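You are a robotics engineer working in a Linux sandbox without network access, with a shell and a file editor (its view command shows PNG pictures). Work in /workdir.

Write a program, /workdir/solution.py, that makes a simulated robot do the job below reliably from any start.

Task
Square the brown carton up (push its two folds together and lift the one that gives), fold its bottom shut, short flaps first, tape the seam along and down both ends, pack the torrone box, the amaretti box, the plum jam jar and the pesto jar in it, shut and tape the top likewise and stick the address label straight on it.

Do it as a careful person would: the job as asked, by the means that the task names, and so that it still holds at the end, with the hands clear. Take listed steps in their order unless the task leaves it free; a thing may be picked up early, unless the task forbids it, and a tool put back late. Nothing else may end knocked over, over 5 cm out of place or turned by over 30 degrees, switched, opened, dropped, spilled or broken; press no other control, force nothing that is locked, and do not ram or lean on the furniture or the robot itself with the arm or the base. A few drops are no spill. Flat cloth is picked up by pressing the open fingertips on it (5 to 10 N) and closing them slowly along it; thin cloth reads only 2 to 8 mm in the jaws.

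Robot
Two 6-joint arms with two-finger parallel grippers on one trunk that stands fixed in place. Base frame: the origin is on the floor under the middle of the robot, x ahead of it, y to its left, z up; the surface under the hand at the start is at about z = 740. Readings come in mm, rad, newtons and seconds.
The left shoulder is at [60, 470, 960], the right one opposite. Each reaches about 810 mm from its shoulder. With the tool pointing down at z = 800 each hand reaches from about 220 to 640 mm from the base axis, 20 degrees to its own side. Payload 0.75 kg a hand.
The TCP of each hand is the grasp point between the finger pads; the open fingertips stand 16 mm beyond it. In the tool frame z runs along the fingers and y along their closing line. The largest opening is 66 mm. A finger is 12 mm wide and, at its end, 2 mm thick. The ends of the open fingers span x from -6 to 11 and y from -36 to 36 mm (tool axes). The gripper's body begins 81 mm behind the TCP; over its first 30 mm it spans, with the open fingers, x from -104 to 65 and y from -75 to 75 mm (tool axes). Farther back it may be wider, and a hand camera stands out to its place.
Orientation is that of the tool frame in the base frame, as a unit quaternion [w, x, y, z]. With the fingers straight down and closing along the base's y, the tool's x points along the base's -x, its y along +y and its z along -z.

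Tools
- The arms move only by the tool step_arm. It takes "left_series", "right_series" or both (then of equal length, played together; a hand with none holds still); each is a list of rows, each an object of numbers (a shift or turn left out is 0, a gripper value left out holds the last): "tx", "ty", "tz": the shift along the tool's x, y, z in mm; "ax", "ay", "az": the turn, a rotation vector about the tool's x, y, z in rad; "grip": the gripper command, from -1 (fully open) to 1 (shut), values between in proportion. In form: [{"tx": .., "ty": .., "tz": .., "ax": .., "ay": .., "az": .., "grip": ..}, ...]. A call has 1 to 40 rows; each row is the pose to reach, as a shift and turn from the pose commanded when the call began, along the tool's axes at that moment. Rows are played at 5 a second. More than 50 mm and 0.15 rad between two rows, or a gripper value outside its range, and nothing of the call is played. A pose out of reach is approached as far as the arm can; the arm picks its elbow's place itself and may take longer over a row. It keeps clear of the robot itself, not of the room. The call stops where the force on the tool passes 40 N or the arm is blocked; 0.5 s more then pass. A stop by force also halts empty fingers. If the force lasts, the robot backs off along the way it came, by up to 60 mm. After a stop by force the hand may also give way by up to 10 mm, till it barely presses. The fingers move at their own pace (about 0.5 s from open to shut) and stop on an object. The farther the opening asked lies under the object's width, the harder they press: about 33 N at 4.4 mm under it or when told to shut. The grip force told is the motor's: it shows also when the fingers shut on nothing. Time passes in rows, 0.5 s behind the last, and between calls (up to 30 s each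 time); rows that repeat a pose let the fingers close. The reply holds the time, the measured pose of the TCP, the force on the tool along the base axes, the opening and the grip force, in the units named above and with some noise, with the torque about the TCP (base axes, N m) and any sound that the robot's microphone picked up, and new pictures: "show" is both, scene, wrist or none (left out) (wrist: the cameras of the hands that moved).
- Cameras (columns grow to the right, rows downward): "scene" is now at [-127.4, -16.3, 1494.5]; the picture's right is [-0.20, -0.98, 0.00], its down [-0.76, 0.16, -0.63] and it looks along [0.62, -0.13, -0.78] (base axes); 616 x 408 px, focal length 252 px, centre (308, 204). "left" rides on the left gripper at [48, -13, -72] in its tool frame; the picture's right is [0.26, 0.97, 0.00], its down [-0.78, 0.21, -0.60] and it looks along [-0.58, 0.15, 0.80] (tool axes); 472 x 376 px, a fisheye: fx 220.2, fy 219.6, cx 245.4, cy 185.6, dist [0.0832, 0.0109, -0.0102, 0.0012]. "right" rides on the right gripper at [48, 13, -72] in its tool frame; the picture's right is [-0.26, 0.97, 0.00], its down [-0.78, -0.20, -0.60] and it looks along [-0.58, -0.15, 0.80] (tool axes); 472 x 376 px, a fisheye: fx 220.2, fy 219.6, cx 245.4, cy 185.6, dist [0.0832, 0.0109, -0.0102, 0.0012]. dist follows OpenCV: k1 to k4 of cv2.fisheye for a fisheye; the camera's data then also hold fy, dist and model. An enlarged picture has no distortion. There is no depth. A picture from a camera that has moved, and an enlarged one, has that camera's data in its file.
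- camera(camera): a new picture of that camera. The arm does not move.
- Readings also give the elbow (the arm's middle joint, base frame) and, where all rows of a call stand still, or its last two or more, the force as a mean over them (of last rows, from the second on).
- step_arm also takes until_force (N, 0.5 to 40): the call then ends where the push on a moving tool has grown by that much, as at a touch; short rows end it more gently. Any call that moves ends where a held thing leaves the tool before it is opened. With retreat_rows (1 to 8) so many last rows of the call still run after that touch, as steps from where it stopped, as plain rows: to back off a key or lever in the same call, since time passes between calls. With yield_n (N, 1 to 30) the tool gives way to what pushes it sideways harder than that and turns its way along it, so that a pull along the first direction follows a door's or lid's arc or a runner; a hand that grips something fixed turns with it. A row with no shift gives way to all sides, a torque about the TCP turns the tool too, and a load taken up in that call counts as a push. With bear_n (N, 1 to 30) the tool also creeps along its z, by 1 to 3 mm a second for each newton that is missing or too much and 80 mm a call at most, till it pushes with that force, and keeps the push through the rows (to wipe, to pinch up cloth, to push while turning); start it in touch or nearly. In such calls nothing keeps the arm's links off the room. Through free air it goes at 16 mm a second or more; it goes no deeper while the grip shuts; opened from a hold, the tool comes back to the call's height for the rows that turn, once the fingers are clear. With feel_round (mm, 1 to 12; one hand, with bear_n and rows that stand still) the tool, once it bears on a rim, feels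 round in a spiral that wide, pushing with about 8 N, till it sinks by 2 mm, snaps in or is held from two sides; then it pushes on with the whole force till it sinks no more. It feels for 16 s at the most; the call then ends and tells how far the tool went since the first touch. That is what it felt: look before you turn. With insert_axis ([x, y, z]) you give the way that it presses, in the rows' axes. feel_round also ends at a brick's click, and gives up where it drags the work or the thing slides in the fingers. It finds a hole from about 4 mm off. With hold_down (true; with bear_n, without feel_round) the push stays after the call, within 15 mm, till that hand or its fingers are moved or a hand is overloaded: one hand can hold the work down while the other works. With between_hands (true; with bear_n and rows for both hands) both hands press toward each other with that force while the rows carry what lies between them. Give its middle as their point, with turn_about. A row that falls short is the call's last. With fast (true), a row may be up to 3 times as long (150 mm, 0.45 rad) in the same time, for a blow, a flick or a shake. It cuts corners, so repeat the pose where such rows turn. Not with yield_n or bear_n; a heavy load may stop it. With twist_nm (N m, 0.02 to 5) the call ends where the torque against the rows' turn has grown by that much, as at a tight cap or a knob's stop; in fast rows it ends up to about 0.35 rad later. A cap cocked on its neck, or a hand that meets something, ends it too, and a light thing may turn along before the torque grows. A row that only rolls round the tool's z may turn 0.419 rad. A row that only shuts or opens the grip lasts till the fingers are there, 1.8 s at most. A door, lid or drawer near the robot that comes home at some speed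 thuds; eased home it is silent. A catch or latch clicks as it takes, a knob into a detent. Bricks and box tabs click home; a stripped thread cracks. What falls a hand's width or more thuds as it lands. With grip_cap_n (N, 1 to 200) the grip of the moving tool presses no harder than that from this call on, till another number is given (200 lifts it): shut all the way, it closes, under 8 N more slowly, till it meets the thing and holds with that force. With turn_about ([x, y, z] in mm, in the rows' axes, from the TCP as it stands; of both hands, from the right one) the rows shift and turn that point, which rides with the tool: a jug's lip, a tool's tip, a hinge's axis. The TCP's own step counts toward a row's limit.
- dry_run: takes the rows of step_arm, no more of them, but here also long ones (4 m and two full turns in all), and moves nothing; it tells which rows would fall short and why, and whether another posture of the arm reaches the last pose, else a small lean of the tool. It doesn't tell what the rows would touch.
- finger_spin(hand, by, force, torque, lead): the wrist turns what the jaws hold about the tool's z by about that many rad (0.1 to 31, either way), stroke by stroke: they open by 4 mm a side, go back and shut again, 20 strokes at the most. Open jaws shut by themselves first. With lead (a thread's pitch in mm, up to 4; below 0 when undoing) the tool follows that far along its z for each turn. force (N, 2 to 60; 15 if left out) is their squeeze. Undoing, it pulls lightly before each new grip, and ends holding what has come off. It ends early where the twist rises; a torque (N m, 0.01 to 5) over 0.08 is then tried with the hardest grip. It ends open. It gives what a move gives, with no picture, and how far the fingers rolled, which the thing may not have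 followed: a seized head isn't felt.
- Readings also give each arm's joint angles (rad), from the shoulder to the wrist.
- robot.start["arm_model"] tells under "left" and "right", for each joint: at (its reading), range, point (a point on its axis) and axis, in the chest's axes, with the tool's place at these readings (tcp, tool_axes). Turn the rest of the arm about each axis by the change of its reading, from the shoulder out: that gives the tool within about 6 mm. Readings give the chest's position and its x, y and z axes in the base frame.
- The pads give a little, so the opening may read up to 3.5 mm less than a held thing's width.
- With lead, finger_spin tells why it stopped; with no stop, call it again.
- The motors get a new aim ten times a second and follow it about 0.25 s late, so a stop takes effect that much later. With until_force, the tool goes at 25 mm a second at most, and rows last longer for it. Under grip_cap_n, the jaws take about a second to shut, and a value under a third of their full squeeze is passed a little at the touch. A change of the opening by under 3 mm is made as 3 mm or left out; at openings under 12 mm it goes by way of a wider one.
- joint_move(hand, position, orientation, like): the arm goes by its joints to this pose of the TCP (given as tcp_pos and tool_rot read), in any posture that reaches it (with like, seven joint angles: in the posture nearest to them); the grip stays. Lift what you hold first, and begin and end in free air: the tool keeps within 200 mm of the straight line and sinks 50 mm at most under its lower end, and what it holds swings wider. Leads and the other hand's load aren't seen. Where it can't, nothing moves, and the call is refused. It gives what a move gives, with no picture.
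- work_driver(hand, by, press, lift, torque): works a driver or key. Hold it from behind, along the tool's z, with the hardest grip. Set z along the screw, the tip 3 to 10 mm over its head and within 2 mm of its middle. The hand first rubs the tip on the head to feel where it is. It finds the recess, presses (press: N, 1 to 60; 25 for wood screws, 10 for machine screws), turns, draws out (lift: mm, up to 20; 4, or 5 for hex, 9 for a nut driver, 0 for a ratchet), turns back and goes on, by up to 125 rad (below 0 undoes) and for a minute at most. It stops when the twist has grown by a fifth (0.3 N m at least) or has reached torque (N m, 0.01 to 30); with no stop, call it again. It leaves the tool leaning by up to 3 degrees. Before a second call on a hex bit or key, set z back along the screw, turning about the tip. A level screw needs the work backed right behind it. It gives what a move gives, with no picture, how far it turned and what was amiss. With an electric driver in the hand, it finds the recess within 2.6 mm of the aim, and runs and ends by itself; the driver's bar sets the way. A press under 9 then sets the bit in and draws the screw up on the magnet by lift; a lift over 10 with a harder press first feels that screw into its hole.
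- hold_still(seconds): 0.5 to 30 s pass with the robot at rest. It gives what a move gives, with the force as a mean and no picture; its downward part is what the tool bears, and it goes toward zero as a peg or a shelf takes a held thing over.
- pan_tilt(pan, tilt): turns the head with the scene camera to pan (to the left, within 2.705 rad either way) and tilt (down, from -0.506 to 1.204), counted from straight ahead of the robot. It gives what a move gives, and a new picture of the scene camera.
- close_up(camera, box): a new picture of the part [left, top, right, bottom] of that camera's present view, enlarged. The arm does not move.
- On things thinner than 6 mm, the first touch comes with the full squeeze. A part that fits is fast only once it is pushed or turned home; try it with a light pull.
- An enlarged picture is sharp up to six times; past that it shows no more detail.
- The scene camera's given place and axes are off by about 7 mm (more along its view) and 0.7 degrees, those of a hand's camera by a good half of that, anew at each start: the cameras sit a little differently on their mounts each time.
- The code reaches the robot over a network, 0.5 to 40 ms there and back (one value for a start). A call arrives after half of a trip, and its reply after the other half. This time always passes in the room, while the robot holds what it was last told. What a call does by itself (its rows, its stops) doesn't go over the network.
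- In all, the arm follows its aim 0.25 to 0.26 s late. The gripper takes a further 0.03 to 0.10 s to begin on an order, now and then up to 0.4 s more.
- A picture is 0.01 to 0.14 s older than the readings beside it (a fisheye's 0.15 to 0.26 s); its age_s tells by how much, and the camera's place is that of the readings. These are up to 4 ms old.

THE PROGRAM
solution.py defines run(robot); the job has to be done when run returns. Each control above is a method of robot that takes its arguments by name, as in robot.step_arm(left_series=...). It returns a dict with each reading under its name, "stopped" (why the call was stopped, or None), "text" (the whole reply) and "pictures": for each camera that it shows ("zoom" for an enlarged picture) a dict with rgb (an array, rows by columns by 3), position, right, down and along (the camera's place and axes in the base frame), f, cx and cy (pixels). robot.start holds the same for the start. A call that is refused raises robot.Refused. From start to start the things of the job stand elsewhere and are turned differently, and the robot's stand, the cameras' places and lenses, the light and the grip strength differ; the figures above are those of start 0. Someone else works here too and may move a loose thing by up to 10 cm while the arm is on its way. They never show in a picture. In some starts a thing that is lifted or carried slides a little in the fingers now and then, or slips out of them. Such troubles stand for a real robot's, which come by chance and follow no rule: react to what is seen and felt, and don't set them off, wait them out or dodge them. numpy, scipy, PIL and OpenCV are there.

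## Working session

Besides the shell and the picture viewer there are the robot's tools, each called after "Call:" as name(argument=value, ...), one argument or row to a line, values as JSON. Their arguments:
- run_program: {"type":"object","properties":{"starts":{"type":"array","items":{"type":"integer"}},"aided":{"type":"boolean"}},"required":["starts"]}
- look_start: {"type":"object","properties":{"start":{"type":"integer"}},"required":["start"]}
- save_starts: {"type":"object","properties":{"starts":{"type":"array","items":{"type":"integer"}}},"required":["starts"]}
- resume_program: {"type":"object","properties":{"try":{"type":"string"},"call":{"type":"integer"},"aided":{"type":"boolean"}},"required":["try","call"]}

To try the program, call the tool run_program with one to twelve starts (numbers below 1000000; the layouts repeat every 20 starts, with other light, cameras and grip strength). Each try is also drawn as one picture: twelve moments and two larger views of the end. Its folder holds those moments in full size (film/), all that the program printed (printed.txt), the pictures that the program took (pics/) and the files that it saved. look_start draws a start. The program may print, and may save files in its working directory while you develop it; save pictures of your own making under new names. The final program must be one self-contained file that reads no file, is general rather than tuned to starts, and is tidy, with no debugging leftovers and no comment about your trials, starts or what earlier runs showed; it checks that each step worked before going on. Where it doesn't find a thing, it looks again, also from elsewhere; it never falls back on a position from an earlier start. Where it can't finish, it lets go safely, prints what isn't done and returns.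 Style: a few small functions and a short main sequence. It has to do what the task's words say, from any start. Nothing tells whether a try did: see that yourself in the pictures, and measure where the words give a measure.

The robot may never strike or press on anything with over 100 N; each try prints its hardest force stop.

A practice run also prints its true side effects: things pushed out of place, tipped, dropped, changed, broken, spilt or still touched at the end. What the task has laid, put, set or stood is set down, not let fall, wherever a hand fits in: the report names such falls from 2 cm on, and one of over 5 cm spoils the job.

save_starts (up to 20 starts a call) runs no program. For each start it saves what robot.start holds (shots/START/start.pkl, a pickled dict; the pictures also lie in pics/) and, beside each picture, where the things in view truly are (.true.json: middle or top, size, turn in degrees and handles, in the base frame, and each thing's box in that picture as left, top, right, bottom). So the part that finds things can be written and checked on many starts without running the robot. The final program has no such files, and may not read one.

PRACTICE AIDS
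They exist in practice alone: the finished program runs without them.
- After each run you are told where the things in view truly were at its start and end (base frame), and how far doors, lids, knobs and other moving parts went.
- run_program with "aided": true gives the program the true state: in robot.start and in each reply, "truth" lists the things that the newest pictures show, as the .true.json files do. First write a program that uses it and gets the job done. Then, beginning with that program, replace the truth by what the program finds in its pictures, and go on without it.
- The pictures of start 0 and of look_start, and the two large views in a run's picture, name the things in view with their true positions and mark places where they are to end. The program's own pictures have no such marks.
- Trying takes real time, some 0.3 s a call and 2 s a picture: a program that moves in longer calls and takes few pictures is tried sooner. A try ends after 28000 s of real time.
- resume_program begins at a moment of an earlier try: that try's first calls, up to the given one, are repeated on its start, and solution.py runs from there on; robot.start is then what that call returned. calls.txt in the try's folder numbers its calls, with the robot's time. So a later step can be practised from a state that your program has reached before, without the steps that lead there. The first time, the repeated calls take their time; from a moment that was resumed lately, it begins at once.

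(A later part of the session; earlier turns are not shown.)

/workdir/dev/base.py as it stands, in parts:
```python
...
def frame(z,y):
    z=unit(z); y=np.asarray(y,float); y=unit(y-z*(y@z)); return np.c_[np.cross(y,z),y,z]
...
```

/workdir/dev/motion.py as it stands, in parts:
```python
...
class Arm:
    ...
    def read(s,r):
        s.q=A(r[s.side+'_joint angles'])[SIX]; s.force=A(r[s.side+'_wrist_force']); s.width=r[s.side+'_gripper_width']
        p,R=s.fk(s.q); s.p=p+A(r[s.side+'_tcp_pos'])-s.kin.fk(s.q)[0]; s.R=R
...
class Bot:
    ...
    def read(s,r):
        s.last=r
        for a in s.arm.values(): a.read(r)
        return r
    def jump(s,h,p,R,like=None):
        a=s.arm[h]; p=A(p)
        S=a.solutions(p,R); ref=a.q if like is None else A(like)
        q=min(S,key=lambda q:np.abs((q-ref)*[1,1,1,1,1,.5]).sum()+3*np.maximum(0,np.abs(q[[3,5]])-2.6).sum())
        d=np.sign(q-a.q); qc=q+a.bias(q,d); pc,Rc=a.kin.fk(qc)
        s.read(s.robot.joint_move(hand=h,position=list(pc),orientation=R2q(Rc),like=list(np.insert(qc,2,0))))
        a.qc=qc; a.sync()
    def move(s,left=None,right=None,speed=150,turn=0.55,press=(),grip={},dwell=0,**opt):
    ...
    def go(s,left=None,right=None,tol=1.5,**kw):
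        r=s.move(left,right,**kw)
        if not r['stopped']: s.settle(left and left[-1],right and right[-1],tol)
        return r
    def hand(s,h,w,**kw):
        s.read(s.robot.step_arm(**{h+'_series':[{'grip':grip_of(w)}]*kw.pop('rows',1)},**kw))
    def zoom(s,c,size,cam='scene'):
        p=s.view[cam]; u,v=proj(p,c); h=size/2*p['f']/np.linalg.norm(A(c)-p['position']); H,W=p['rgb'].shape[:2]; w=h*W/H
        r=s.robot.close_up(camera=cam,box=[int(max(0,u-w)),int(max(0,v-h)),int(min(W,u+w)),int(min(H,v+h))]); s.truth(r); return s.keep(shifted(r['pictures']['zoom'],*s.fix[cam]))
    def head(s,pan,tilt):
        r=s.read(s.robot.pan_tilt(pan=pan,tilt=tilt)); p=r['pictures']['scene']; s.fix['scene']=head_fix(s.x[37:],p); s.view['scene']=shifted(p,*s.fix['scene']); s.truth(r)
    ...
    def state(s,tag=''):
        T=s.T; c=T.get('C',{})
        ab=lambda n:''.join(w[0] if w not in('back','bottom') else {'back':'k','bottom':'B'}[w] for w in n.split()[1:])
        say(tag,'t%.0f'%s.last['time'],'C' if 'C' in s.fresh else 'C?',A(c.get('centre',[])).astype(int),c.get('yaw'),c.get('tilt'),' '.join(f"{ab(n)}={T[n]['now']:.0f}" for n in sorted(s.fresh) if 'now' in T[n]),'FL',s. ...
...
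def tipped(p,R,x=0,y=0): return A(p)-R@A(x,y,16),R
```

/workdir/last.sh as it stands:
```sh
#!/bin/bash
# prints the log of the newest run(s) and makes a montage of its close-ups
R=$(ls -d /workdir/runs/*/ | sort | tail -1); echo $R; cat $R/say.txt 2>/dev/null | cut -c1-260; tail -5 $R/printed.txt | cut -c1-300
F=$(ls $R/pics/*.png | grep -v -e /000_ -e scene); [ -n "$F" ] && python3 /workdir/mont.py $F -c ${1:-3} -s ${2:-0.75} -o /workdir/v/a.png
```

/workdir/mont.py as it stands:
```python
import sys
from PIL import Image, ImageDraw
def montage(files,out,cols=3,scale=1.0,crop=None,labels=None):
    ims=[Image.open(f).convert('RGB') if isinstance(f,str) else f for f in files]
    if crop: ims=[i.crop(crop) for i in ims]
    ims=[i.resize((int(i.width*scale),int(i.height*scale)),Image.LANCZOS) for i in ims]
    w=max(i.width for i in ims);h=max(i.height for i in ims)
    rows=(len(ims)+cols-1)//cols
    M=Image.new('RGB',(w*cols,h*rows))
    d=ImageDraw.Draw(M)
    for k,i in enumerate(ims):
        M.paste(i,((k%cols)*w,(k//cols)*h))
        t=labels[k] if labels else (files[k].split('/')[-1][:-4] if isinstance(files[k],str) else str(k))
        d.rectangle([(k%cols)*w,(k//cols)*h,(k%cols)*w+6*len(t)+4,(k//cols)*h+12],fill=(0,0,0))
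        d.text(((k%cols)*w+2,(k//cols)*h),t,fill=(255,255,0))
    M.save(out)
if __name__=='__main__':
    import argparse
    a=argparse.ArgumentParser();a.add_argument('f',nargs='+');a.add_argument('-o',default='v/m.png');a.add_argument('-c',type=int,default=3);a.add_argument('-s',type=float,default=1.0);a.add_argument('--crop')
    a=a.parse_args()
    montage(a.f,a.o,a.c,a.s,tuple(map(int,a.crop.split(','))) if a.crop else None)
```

Call:
run_program(
  starts=[14],
  aided=true,
)

```text
start 14: the program ran to its end; ended at 28 s after 23 calls; force stops 0; side effects: gift carton left is still touched; picture: runs/009_start14/film.png
truly, at the start (base frame, mm): brown carton middle [395.0, -20.0, 742.0], turned -90.0 degrees; torrone box middle [360.0, 195.0, 755.0], turned -89.0 degrees; brown carton inside top [345.0, -20.0, 823.0], turned -90.0 degrees; amaretti box middle [443.0, 190.0, 758.0], turned -89.0 degrees; plum jam jar middle [271.0, 140.0, 770.0], turned -75.0 degrees; pesto jar middle [370.0, 320.0, 770.0], turned 120.0 degrees; address label middle [555.0, 190.0, 815.0], turned -90.0 degrees; brown carton left bottom flap middle [303.0, 15.0, 748.0], turned to 0.0 degrees (shut 90.0, open 0.0); brown carton front bottom flap middle [299.0, -20.0, 742.0], turned to 0.0 degrees (shut 90.0, open 0.0); brown carton back bottom flap middle [299.0, -180.0, 751.0], turned to 0.0 degrees (shut 90.0, open 0.0); brown carton left wall middle [395.0, 15.0, 748.0], turned to 2.0 degrees (shut 90.0, open 0.0); brown carton back wall middle [395.0, -180.0, 751.0], turned to 178.0 degrees (shut 90.0, open 0.0); brown carton left top flap middle [487.0, 15.0, 748.0], turned to 0.0 degrees (shut 90.0, open 0.0); brown carton front top flap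 middle [491.0, -20.0, 742.0], turned to 0.0 degrees (shut 90.0, open 0.0); label feeder middle [581.0, 190.0, 777.0], turned -90.0 degrees; brown carton back top flap middle [491.0, -180.0, 751.0], turned to 0.0 degrees (shut 90.0, open 0.0)
truly, at the end (base frame, mm): brown carton middle [399.0, -21.0, 742.0], turned -90.0 degrees; torrone box middle [360.0, 195.0, 755.0], turned -89.0 degrees; brown carton inside top [350.0, -21.0, 824.0], turned -90.0 degrees; amaretti box middle [443.0, 190.0, 758.0], turned -89.0 degrees; plum jam jar middle [271.0, 140.0, 770.0], turned -75.0 degrees; pesto jar middle [370.0, 320.0, 770.0], turned 120.0 degrees; address label middle [555.0, 190.0, 815.0], turned -90.0 degrees; brown carton left wall middle [399.0, 18.0, 769.0], turned to 17.3 degrees (shut 90.0, open 0.0); brown carton left bottom flap middle [307.0, 18.0, 769.0], turned to -0.0 degrees (shut 90.0, open 0.0); brown carton right wall middle [399.0, -214.0, 766.0], turned to 17.3 degrees (shut 90.0, open 0.0); red tape gun middle [419.0, -396.0, 769.0], turned 10.0 degrees; brown carton right bottom flap middle [307.0, -213.0, 766.0], turned to -0.0 degrees (shut 90.0, open 0.0); brown carton left top flap middle [492.0, 18.0, 769.0], turned to -0.0 degrees (shut 90.0, open 0.0); brown carton back wall middle [399.0, -174.0, 793.0], turned to 162.7 degrees (shut 90.0, open 0.0); brown carton front bottom flap middle [303.0, -22.0, 742.0], turned to -0.0 degrees (shut 90.0, open 0.0); brown carton back bottom flap middle [303.0, -174.0, 793.0], turned to 0.0 degrees (shut 90.0, open 0.0)
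truly, parts that move: brown carton left bottom flap turns from 90 (shut) to 0 (open) degrees: 0 at the start, 0 to 0 on the way, -0 at the end; brown carton front bottom flap turns from 90 (shut) to 0 (open) degrees: 0 at the start, 0 to 0 on the way, -0 at the end; brown carton back bottom flap turns from 90 (shut) to 0 (open) degrees: 0 at the start, 0 to 0 on the way, 0 at the end; brown carton left wall turns from 90 (shut) to 0 (open) degrees: 2 at the start, 2 to 64 on the way, 17.3 at the end; brown carton back wall turns from 90 (shut) to 0 (open) degrees: 178 at the start, 116 to 178 on the way, 162.7 at the end; brown carton left top flap turns from 90 (shut) to 0 (open) degrees: 0 at the start, 0 to 0 on the way, -0 at the end; brown carton front top flap turns from 90 (shut) to 0 (open) degrees: 0 at the start, 0 to 0 on the way, 0 at the end; brown carton back top flap turns from 90 (shut) to 0 (open) degrees: 0 at the start, 0 to 0 on the way, 0 at the end
```

```bash
cd /workdir; ./last.sh
```

```text
/workdir/runs/009_start14/
down t14 C [395 -20 742] -90.0 0 kBf=0 ktf=0 kw=178 fBf=0 ftf=0 lBf=0 ltf=0 lw=2 FL [ 5. -7. -4.] FR [-2.  0. -4.]
touch t15 C [395 -19 742] -90.0 0 kBf=0 kw=178 fBf=0 ftf=0 lBf=0 ltf=0 lw=2 rBf=-0 FL [-3.  6.  1.] FR [-4. -2.  2.]
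10 t17 C [395 -19 747] -90.0 3 kBf=0 kw=178 fBf=0 ftf=0 lBf=0 ltf=0 lw=2 rBf=-0 FL [-2.  6.  2.] FR [ 0. -4. -5.]
[ 2.8 -5.4 -0.1]
30 t19 C [396 -15 762] -91.0 10 kBf=0 kw=178 fBf=0 ftf=0 lBf=0 ltf=0 lw=2 rBf=-0 FL [-2.  7.  3.] FR [-1. -9. -3.]
[  5.4 -14.7  -0.9]
60 t22 C [397 -16 742] -90.0 0 kBf=0 kw=124 fBf=0 lBf=0 ltf=0 lw=56 rBf=-0 rtf=-0 rw=56 FL [-3.  8.  2.] FR [-1. -5. -3.]
[ 3.5 -7.1  0.7]
80 t25 C [404 -13 742] -93.0 0 kBf=0 kw=116 fBf=0 lBf=0 ltf=0 lw=64 rBf=-0 rtf=-0 rw=64 FL [-5. 17. 10.] FR [ -7. -24.   1.]
[ 19.1 -35.2  -6.6]
back t28 C [399 -21 742] -90.0 0 kBf=0 kw=163 fBf=-0 ftf=0 lBf=-0 ltf=-0 lw=17 rBf=-0 FL [-3.  6.  2.] FR [1. 1. 3.]
```

View /workdir/v/a.png

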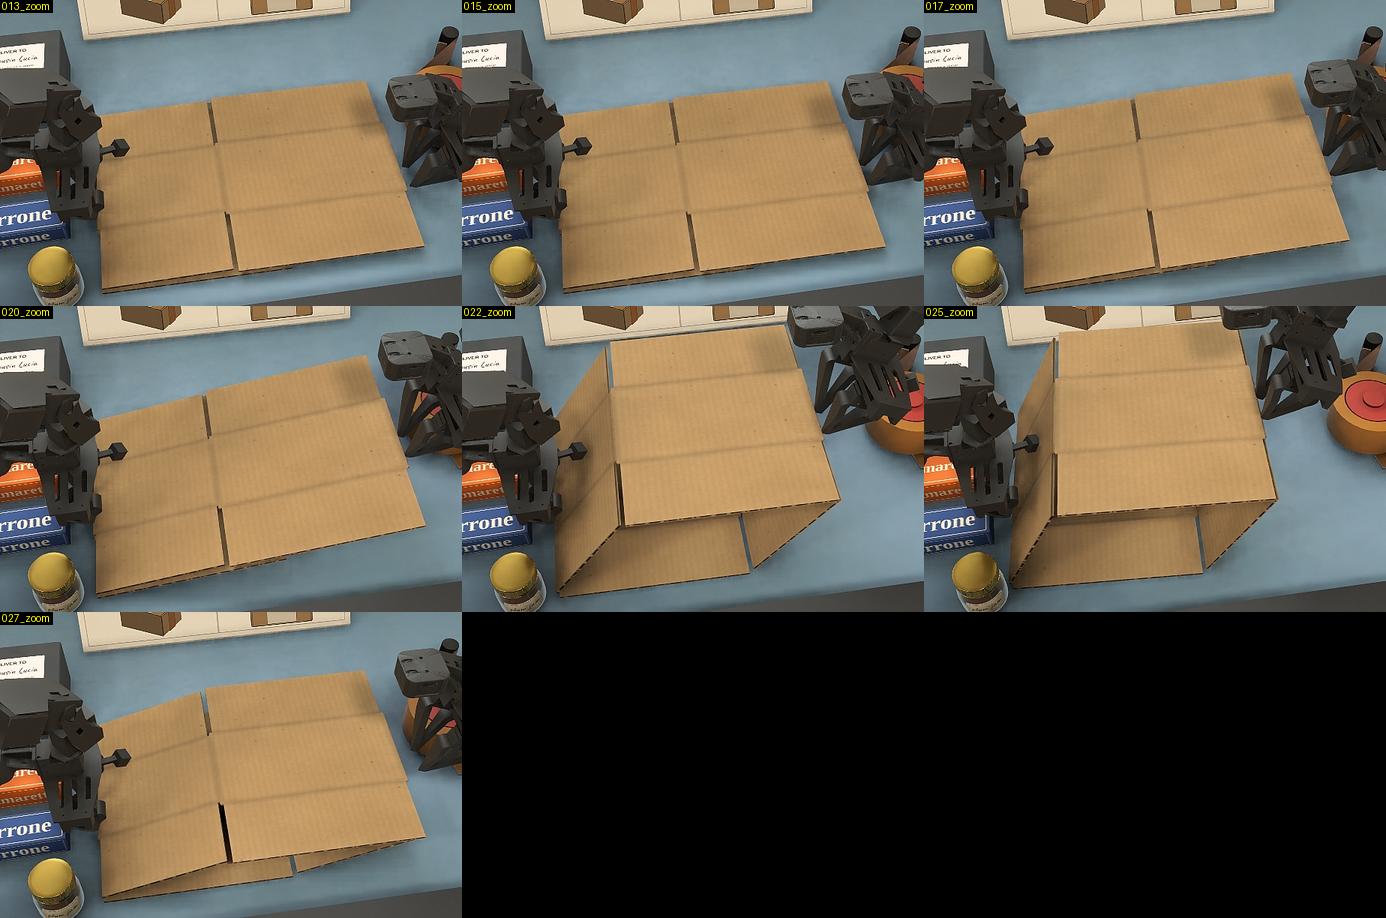

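```bash
cd /workdir; cat > solution.py <<'E'
import sys; sys.path.insert(0,'/workdir/dev')
from motion import *
def run(robot):
    b=Bot(Log(robot)); b.head(-0.15,0.9)
    look=lambda t:(b.zoom((395,-40,820),420),b.state(t))
    RL=frame([0,0,-1],[-1,0,0])
    RR=Rx(25)@frame([0,0,-1],[-1,0,0])
    b.jump('left',(380,110,880),RL); b.jump('right',(365,-320,880),RR)
    b.hand('left',36); b.hand('right',30)
    b.go([tipped((380,100,790),RL,8)],[tipped((365,-303,790),RR,-2)])
    b.go([tipped((380,100,742),RL,8)],[tipped((365,-303,747),RR,-2)],speed=40)
    b.move([tipped((380,97,742),RL,8)],[tipped((365,-292,747),RR,-2)],speed=20,press=('left','right'))
    def arc(t,r=156,y=-135): t=np.radians(t); return tipped((365,y-r*np.cos(t),743.5+r*np.sin(t)-2),RR,-2)
    b.move(right=[arc(t) for t in (3,6,10,15,20,30,40,50,55)],speed=60,press=('right',)); look(55)
    b.move([tipped((380,104,760),RL,8),tipped((380,150,900),RL,8)]); look('left off')
    c=A(b.T['C']['centre']); RP=frame([1,0,-1.1],[0,1,0]); p=c+[-118,-45,0]
    b.jump('left',p+[-70,0,120],RP); b.hand('left',66)
    b.go([tipped(p+[-30,0,25],RP,8),tipped(p+[0,0,8],RP,8)]); b.move([tipped(p+[0,0,-8],RP,8)],speed=20,press=('left',)); look('pressed')
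    y=b.T['C']['centre'][1]-115
    for T in ([60,70,80,90],[100,110,120]):
        b.move(right=[arc(t,150,y-3) for t in T],speed=60); look(T[-1])
        b.move(right=[(b.R.p+[0,-140,0],RR)],speed=80); look('back')
E
```

```text
(no output)
```

Call:
run_program(
  starts=[14],
  aided=true,
)

```text
start 14: the program ran to its end; ended at 41 s after 32 calls; force stops 0; side effects: none; picture: runs/010_start14/film.png
truly, at the start (base frame, mm): brown carton middle [395.0, -20.0, 742.0], turned -90.0 degrees; torrone box middle [360.0, 195.0, 755.0], turned -89.0 degrees; brown carton inside top [345.0, -20.0, 823.0], turned -90.0 degrees; amaretti box middle [443.0, 190.0, 758.0], turned -89.0 degrees; plum jam jar middle [271.0, 140.0, 770.0], turned -75.0 degrees; pesto jar middle [370.0, 320.0, 770.0], turned 120.0 degrees; address label middle [555.0, 190.0, 815.0], turned -90.0 degrees; brown carton left bottom flap middle [303.0, 15.0, 748.0], turned to 0.0 degrees (shut 90.0, open 0.0); brown carton front bottom flap middle [299.0, -20.0, 742.0], turned to 0.0 degrees (shut 90.0, open 0.0); brown carton back bottom flap middle [299.0, -180.0, 751.0], turned to 0.0 degrees (shut 90.0, open 0.0); brown carton left wall middle [395.0, 15.0, 748.0], turned to 2.0 degrees (shut 90.0, open 0.0); brown carton back wall middle [395.0, -180.0, 751.0], turned to 178.0 degrees (shut 90.0, open 0.0); brown carton left top flap middle [487.0, 15.0, 748.0], turned to 0.0 degrees (shut 90.0, open 0.0); brown carton front top flap middle [491.0, -20.0, 742.0], turned to 0.0 degrees (shut 90.0, open 0.0); label feeder middle [581.0, 190.0, 777.0], turned -90.0 degrees; brown carton back top flap middle [491.0, -180.0, 751.0], turned to 0.0 degrees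 (shut 90.0, open 0.0)
truly, at the end (base frame, mm): brown carton middle [396.0, 6.0, 742.0], turned -82.0 degrees; torrone box middle [360.0, 195.0, 755.0], turned -89.0 degrees; brown carton inside top [347.0, -1.0, 823.0], turned -82.0 degrees; amaretti box middle [443.0, 190.0, 758.0], turned -89.0 degrees; plum jam jar middle [270.0, 143.0, 770.0], turned -77.0 degrees; pesto jar middle [370.0, 320.0, 770.0], turned 120.0 degrees; address label middle [555.0, 190.0, 815.0], turned -90.0 degrees; brown carton front bottom flap middle [301.0, -7.0, 742.0], turned to 0.6 degrees (shut 90.0, open 0.0); brown carton left bottom flap middle [299.0, 30.0, 762.0], turned to 0.2 degrees (shut 90.0, open 0.0); brown carton back bottom flap middle [322.0, -162.0, 779.0], turned to 0.0 degrees (shut 90.0, open 0.0); brown carton back wall middle [418.0, -148.0, 779.0], turned to 167.8 degrees (shut 90.0, open 0.0); brown carton right bottom flap middle [332.0, -198.0, 759.0], turned to -0.0 degrees (shut 90.0, open 0.0); brown carton back top flap middle [513.0, -135.0, 779.0], turned to 0.1 degrees (shut 90.0, open 0.0); brown carton left wall middle [391.0, 43.0, 762.0], turned to 12.2 degrees (shut 90.0, open 0.0); red tape gun middle [419.0, -396.0, 769.0], turned 10.0 degrees; brown carton left top flap middle [482.0, 56.0, 763.0], turned to -0.1 degrees (shut 90.0, open 0.0)
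truly, parts that move: brown carton left bottom flap turns from 90 (shut) to 0 (open) degrees: 0 at the start, 0 to 0.2 on the way, 0.2 at the end; brown carton front bottom flap turns from 90 (shut) to 0 (open) degrees: 0 at the start, 0 to 0.6 on the way, 0.6 at the end; brown carton back bottom flap turns from 90 (shut) to 0 (open) degrees: 0 at the start, 0 to 0 on the way, 0 at the end; brown carton left wall turns from 90 (shut) to 0 (open) degrees: 2 at the start, 2 to 52.7 on the way, 12.2 at the end; brown carton back wall turns from 90 (shut) to 0 (open) degrees: 178 at the start, 127.3 to 178 on the way, 167.8 at the end; brown carton left top flap turns from 90 (shut) to 0 (open) degrees: 0 at the start, -0.1 to 0 on the way, -0.1 at the end; brown carton front top flap turns from 90 (shut) to 0 (open) degrees: 0 at the start, 0 to 0.9 on the way, 0.9 at the end; brown carton back top flap turns from 90 (shut) to 0 (open) degrees: 0 at the start, 0 to 0.1 on the way, 0.1 at the end
```

```bash
cd /workdir; ./last.sh 4 0.6
```

```text
/workdir/runs/010_start14/
55 t20 C [396 -20 742] -90.0 0 kBf=0 kw=127 fBf=0 lBf=0 ltf=-0 lw=53 rBf=-0 rtf=-0 rw=53 FL [-4.  8.  7.] FR [-1. -6. -1.]
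left off t21 C [396   6 742] -82.0 0 kBf=0 ktf=0 kw=168 ftf=1 lBf=0 ltf=-0 lw=12 rBf=-0 FL [-1.  1. -3.] FR [-0. -0. -2.]
pressed t28 C [396   6 742] -82.0 0 kBf=0 ktf=0 kw=168 fBf=1 lBf=0 ltf=-0 lw=12 rBf=-0 FL [-1.  2.  4.] FR [-0. -1. -1.]
90 t32 C [396   6 742] -82.0 0 kBf=0 ktf=0 kw=168 fBf=1 ftf=1 lBf=0 ltf=-0 lw=12 rBf=-0 FL [0. 3. 4.] FR [-5. -6. -0.]
back t34 C [396   6 742] -82.0 0 kBf=0 ktf=0 kw=168 fBf=1 lBf=0 ltf=-0 lw=12 rBf=-0 FL [-1.  3.  4.] FR [ 5.  3. -2.]
120 t39 C [396   6 742] -82.0 0 kBf=0 ktf=0 kw=168 fBf=1 ftf=1 lBf=0 ltf=-0 lw=12 rBf=-0 FL [-1.  3.  4.] FR [-5. -6. -0.]
back t41 C [396   6 742] -82.0 0 kBf=0 ktf=0 kw=168 fBf=1 lBf=0 ltf=-0 lw=12 rBf=-0 FL [-0.  2.  4.] FR [ 6.  4. -1.]
```

View /workdir/v/a.png

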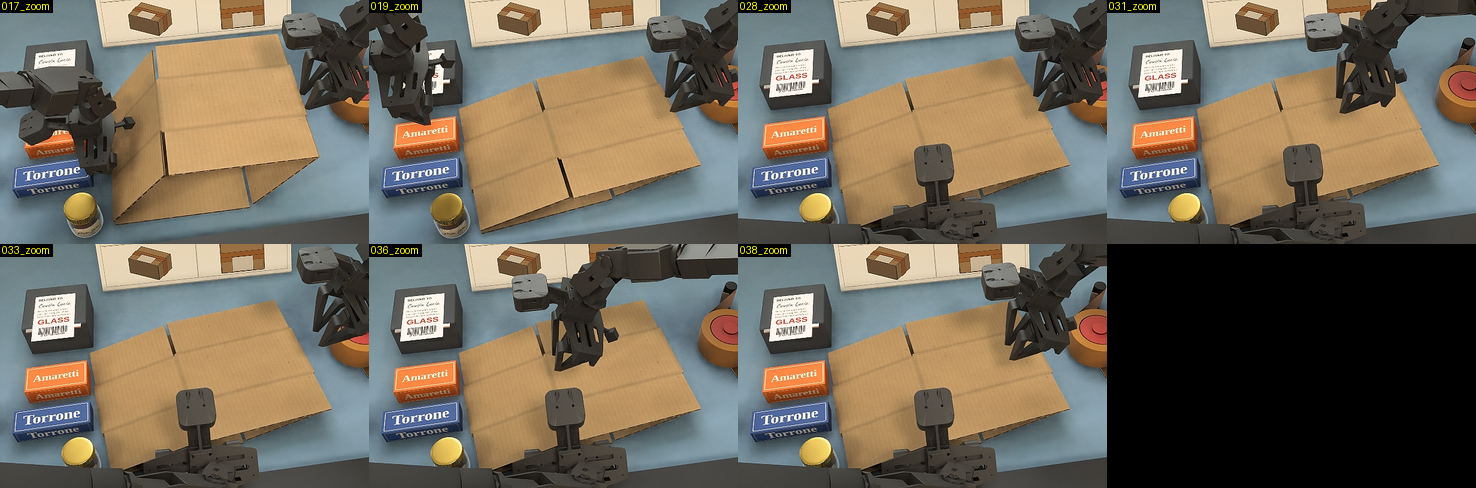

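```bash
cd /workdir; tail -2 runs/010_start14/calls.txt; cat > solution.py <<'E'
import sys; sys.path.insert(0,'/workdir/dev')
from motion import *
def run(robot):
    b=Bot(Log(robot)); b.head(-0.15,0.9)
    look=lambda t:(b.zoom((395,-20,820),420),b.state(t))
    c=A(b.T['C']['centre']); c[2]=743.5; Q=Rz(b.T['C']['yaw']+90); RR=Q@Rx(25)@frame([0,0,-1],[-1,0,0])
    b.move([(b.L.p+[0,0,-12],b.L.R)],speed=20,press=('left',))
    def arc(t,r=150): t=np.radians(t); return tipped(c+Q@A(-25,-115-r*np.cos(t),r*np.sin(t)),RR,-2)
    b.go(right=[arc(40,200),arc(20,175),arc(5,170),arc(4,156)]); look('under')
    b.move(right=[arc(t) for t in (10,20,30,40,50,60,70,80,90)],speed=80); look(90)
    b.move(right=[arc(t,145) for t in (80,70,60,50,40,30,20,10)],speed=80); look('back')
    b.move(right=[arc(t,145) for t in range(20,91,10)]+[(arc(t,150)[0],RR) for t in (100,110,120)],speed=80); look(120)
    b.move(right=[arc(t,145) for t in range(110,19,-10)],speed=80); look('back')
    b.move(right=[arc(t,145) for t in range(30,121,10)],speed=80)
    b.move(right=[(arc(t,150)[0]+[0,0,0],RR) for t in (130,140,150)],speed=80); look(150)
    b.move(right=[arc(t,152) for t in range(140,29,-10)],speed=80); look('back')
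    b.read(b.robot.hold_still(seconds=10)); look('wait')
E
```

```text
31 41.0 s step_arm
32 41.0 s close_up
```

Call:
resume_program(
  try="010_start14",
  call=37,
  aided=true,
)

```text
refused: call: 1 to 32 in that try
```

```bash
cd /workdir; ./last.sh 4 0.6
```

```text
/workdir/runs/010_start14/
55 t20 C [396 -20 742] -90.0 0 kBf=0 kw=127 fBf=0 lBf=0 ltf=-0 lw=53 rBf=-0 rtf=-0 rw=53 FL [-4.  8.  7.] FR [-1. -6. -1.]
left off t21 C [396   6 742] -82.0 0 kBf=0 ktf=0 kw=168 ftf=1 lBf=0 ltf=-0 lw=12 rBf=-0 FL [-1.  1. -3.] FR [-0. -0. -2.]
pressed t28 C [396   6 742] -82.0 0 kBf=0 ktf=0 kw=168 fBf=1 lBf=0 ltf=-0 lw=12 rBf=-0 FL [-1.  2.  4.] FR [-0. -1. -1.]
90 t32 C [396   6 742] -82.0 0 kBf=0 ktf=0 kw=168 fBf=1 ftf=1 lBf=0 ltf=-0 lw=12 rBf=-0 FL [0. 3. 4.] FR [-5. -6. -0.]
back t34 C [396   6 742] -82.0 0 kBf=0 ktf=0 kw=168 fBf=1 lBf=0 ltf=-0 lw=12 rBf=-0 FL [-1.  3.  4.] FR [ 5.  3. -2.]
120 t39 C [396   6 742] -82.0 0 kBf=0 ktf=0 kw=168 fBf=1 ftf=1 lBf=0 ltf=-0 lw=12 rBf=-0 FL [-1.  3.  4.] FR [-5. -6. -0.]
back t41 C [396   6 742] -82.0 0 kBf=0 ktf=0 kw=168 fBf=1 lBf=0 ltf=-0 lw=12 rBf=-0 FL [-0.  2.  4.] FR [ 6.  4. -1.]
```

View /workdir/v/a.png

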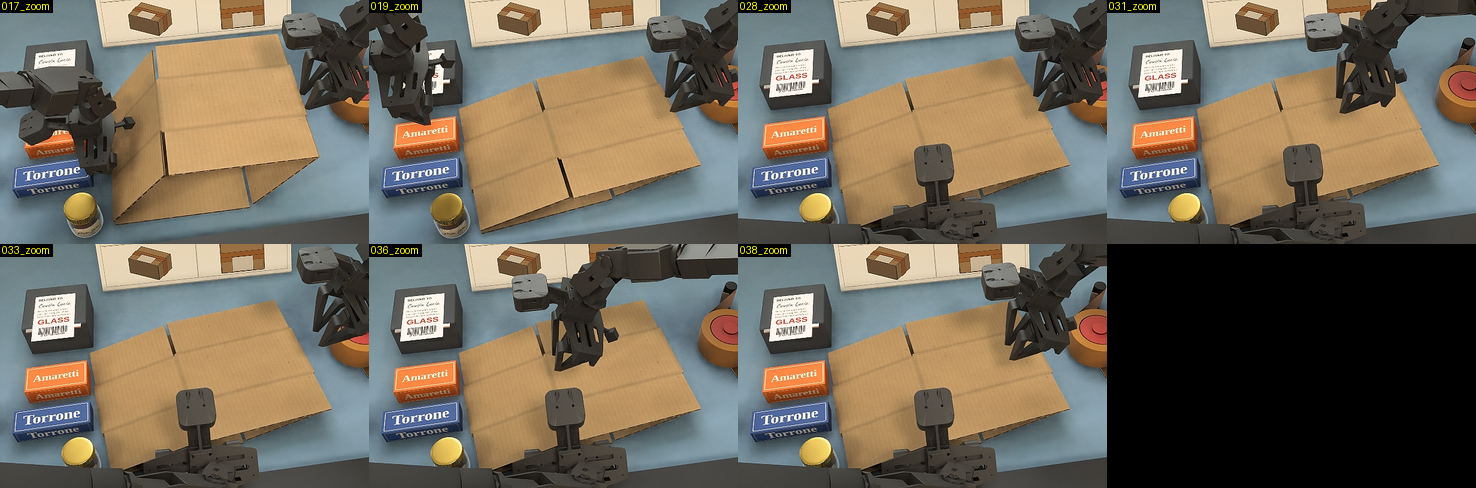

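```bash
cd /workdir && ls && cat solution.py && ls runs
```

```text
dev
last.sh
mont.py
pics
runs
shots
solution.py
start0
state
v
import sys; sys.path.insert(0,'/workdir/dev')
from motion import *
def run(robot):
    b=Bot(Log(robot)); b.head(-0.15,0.9)
    look=lambda t:(b.zoom((395,-20,820),420),b.state(t))
    c=A(b.T['C']['centre']); c[2]=743.5; Q=Rz(b.T['C']['yaw']+90); RR=Q@Rx(25)@frame([0,0,-1],[-1,0,0])
    b.move([(b.L.p+[0,0,-12],b.L.R)],speed=20,press=('left',))
    def arc(t,r=150): t=np.radians(t); return tipped(c+Q@A(-25,-115-r*np.cos(t),r*np.sin(t)),RR,-2)
    b.go(right=[arc(40,200),arc(20,175),arc(5,170),arc(4,156)]); look('under')
    b.move(right=[arc(t) for t in (10,20,30,40,50,60,70,80,90)],speed=80); look(90)
    b.move(right=[arc(t,145) for t in (80,70,60,50,40,30,20,10)],speed=80); look('back')
    b.move(right=[arc(t,145) for t in range(20,91,10)]+[(arc(t,150)[0],RR) for t in (100,110,120)],speed=80); look(120)
    b.move(right=[arc(t,145) for t in range(110,19,-10)],speed=80); look('back')
    b.move(right=[arc(t,145) for t in range(30,121,10)],speed=80)
    b.move(right=[(arc(t,150)[0]+[0,0,0],RR) for t in (130,140,150)],speed=80); look(150)
    b.move(right=[arc(t,152) for t in range(140,29,-10)],speed=80); look('back')
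    b.read(b.robot.hold_still(seconds=10)); look('wait')
002_start0
003_start0
004_start4
005_start24
005_start4
006_start14
007_start0
007_start11
007_start14
008_start14
009_start14
010_start14
```

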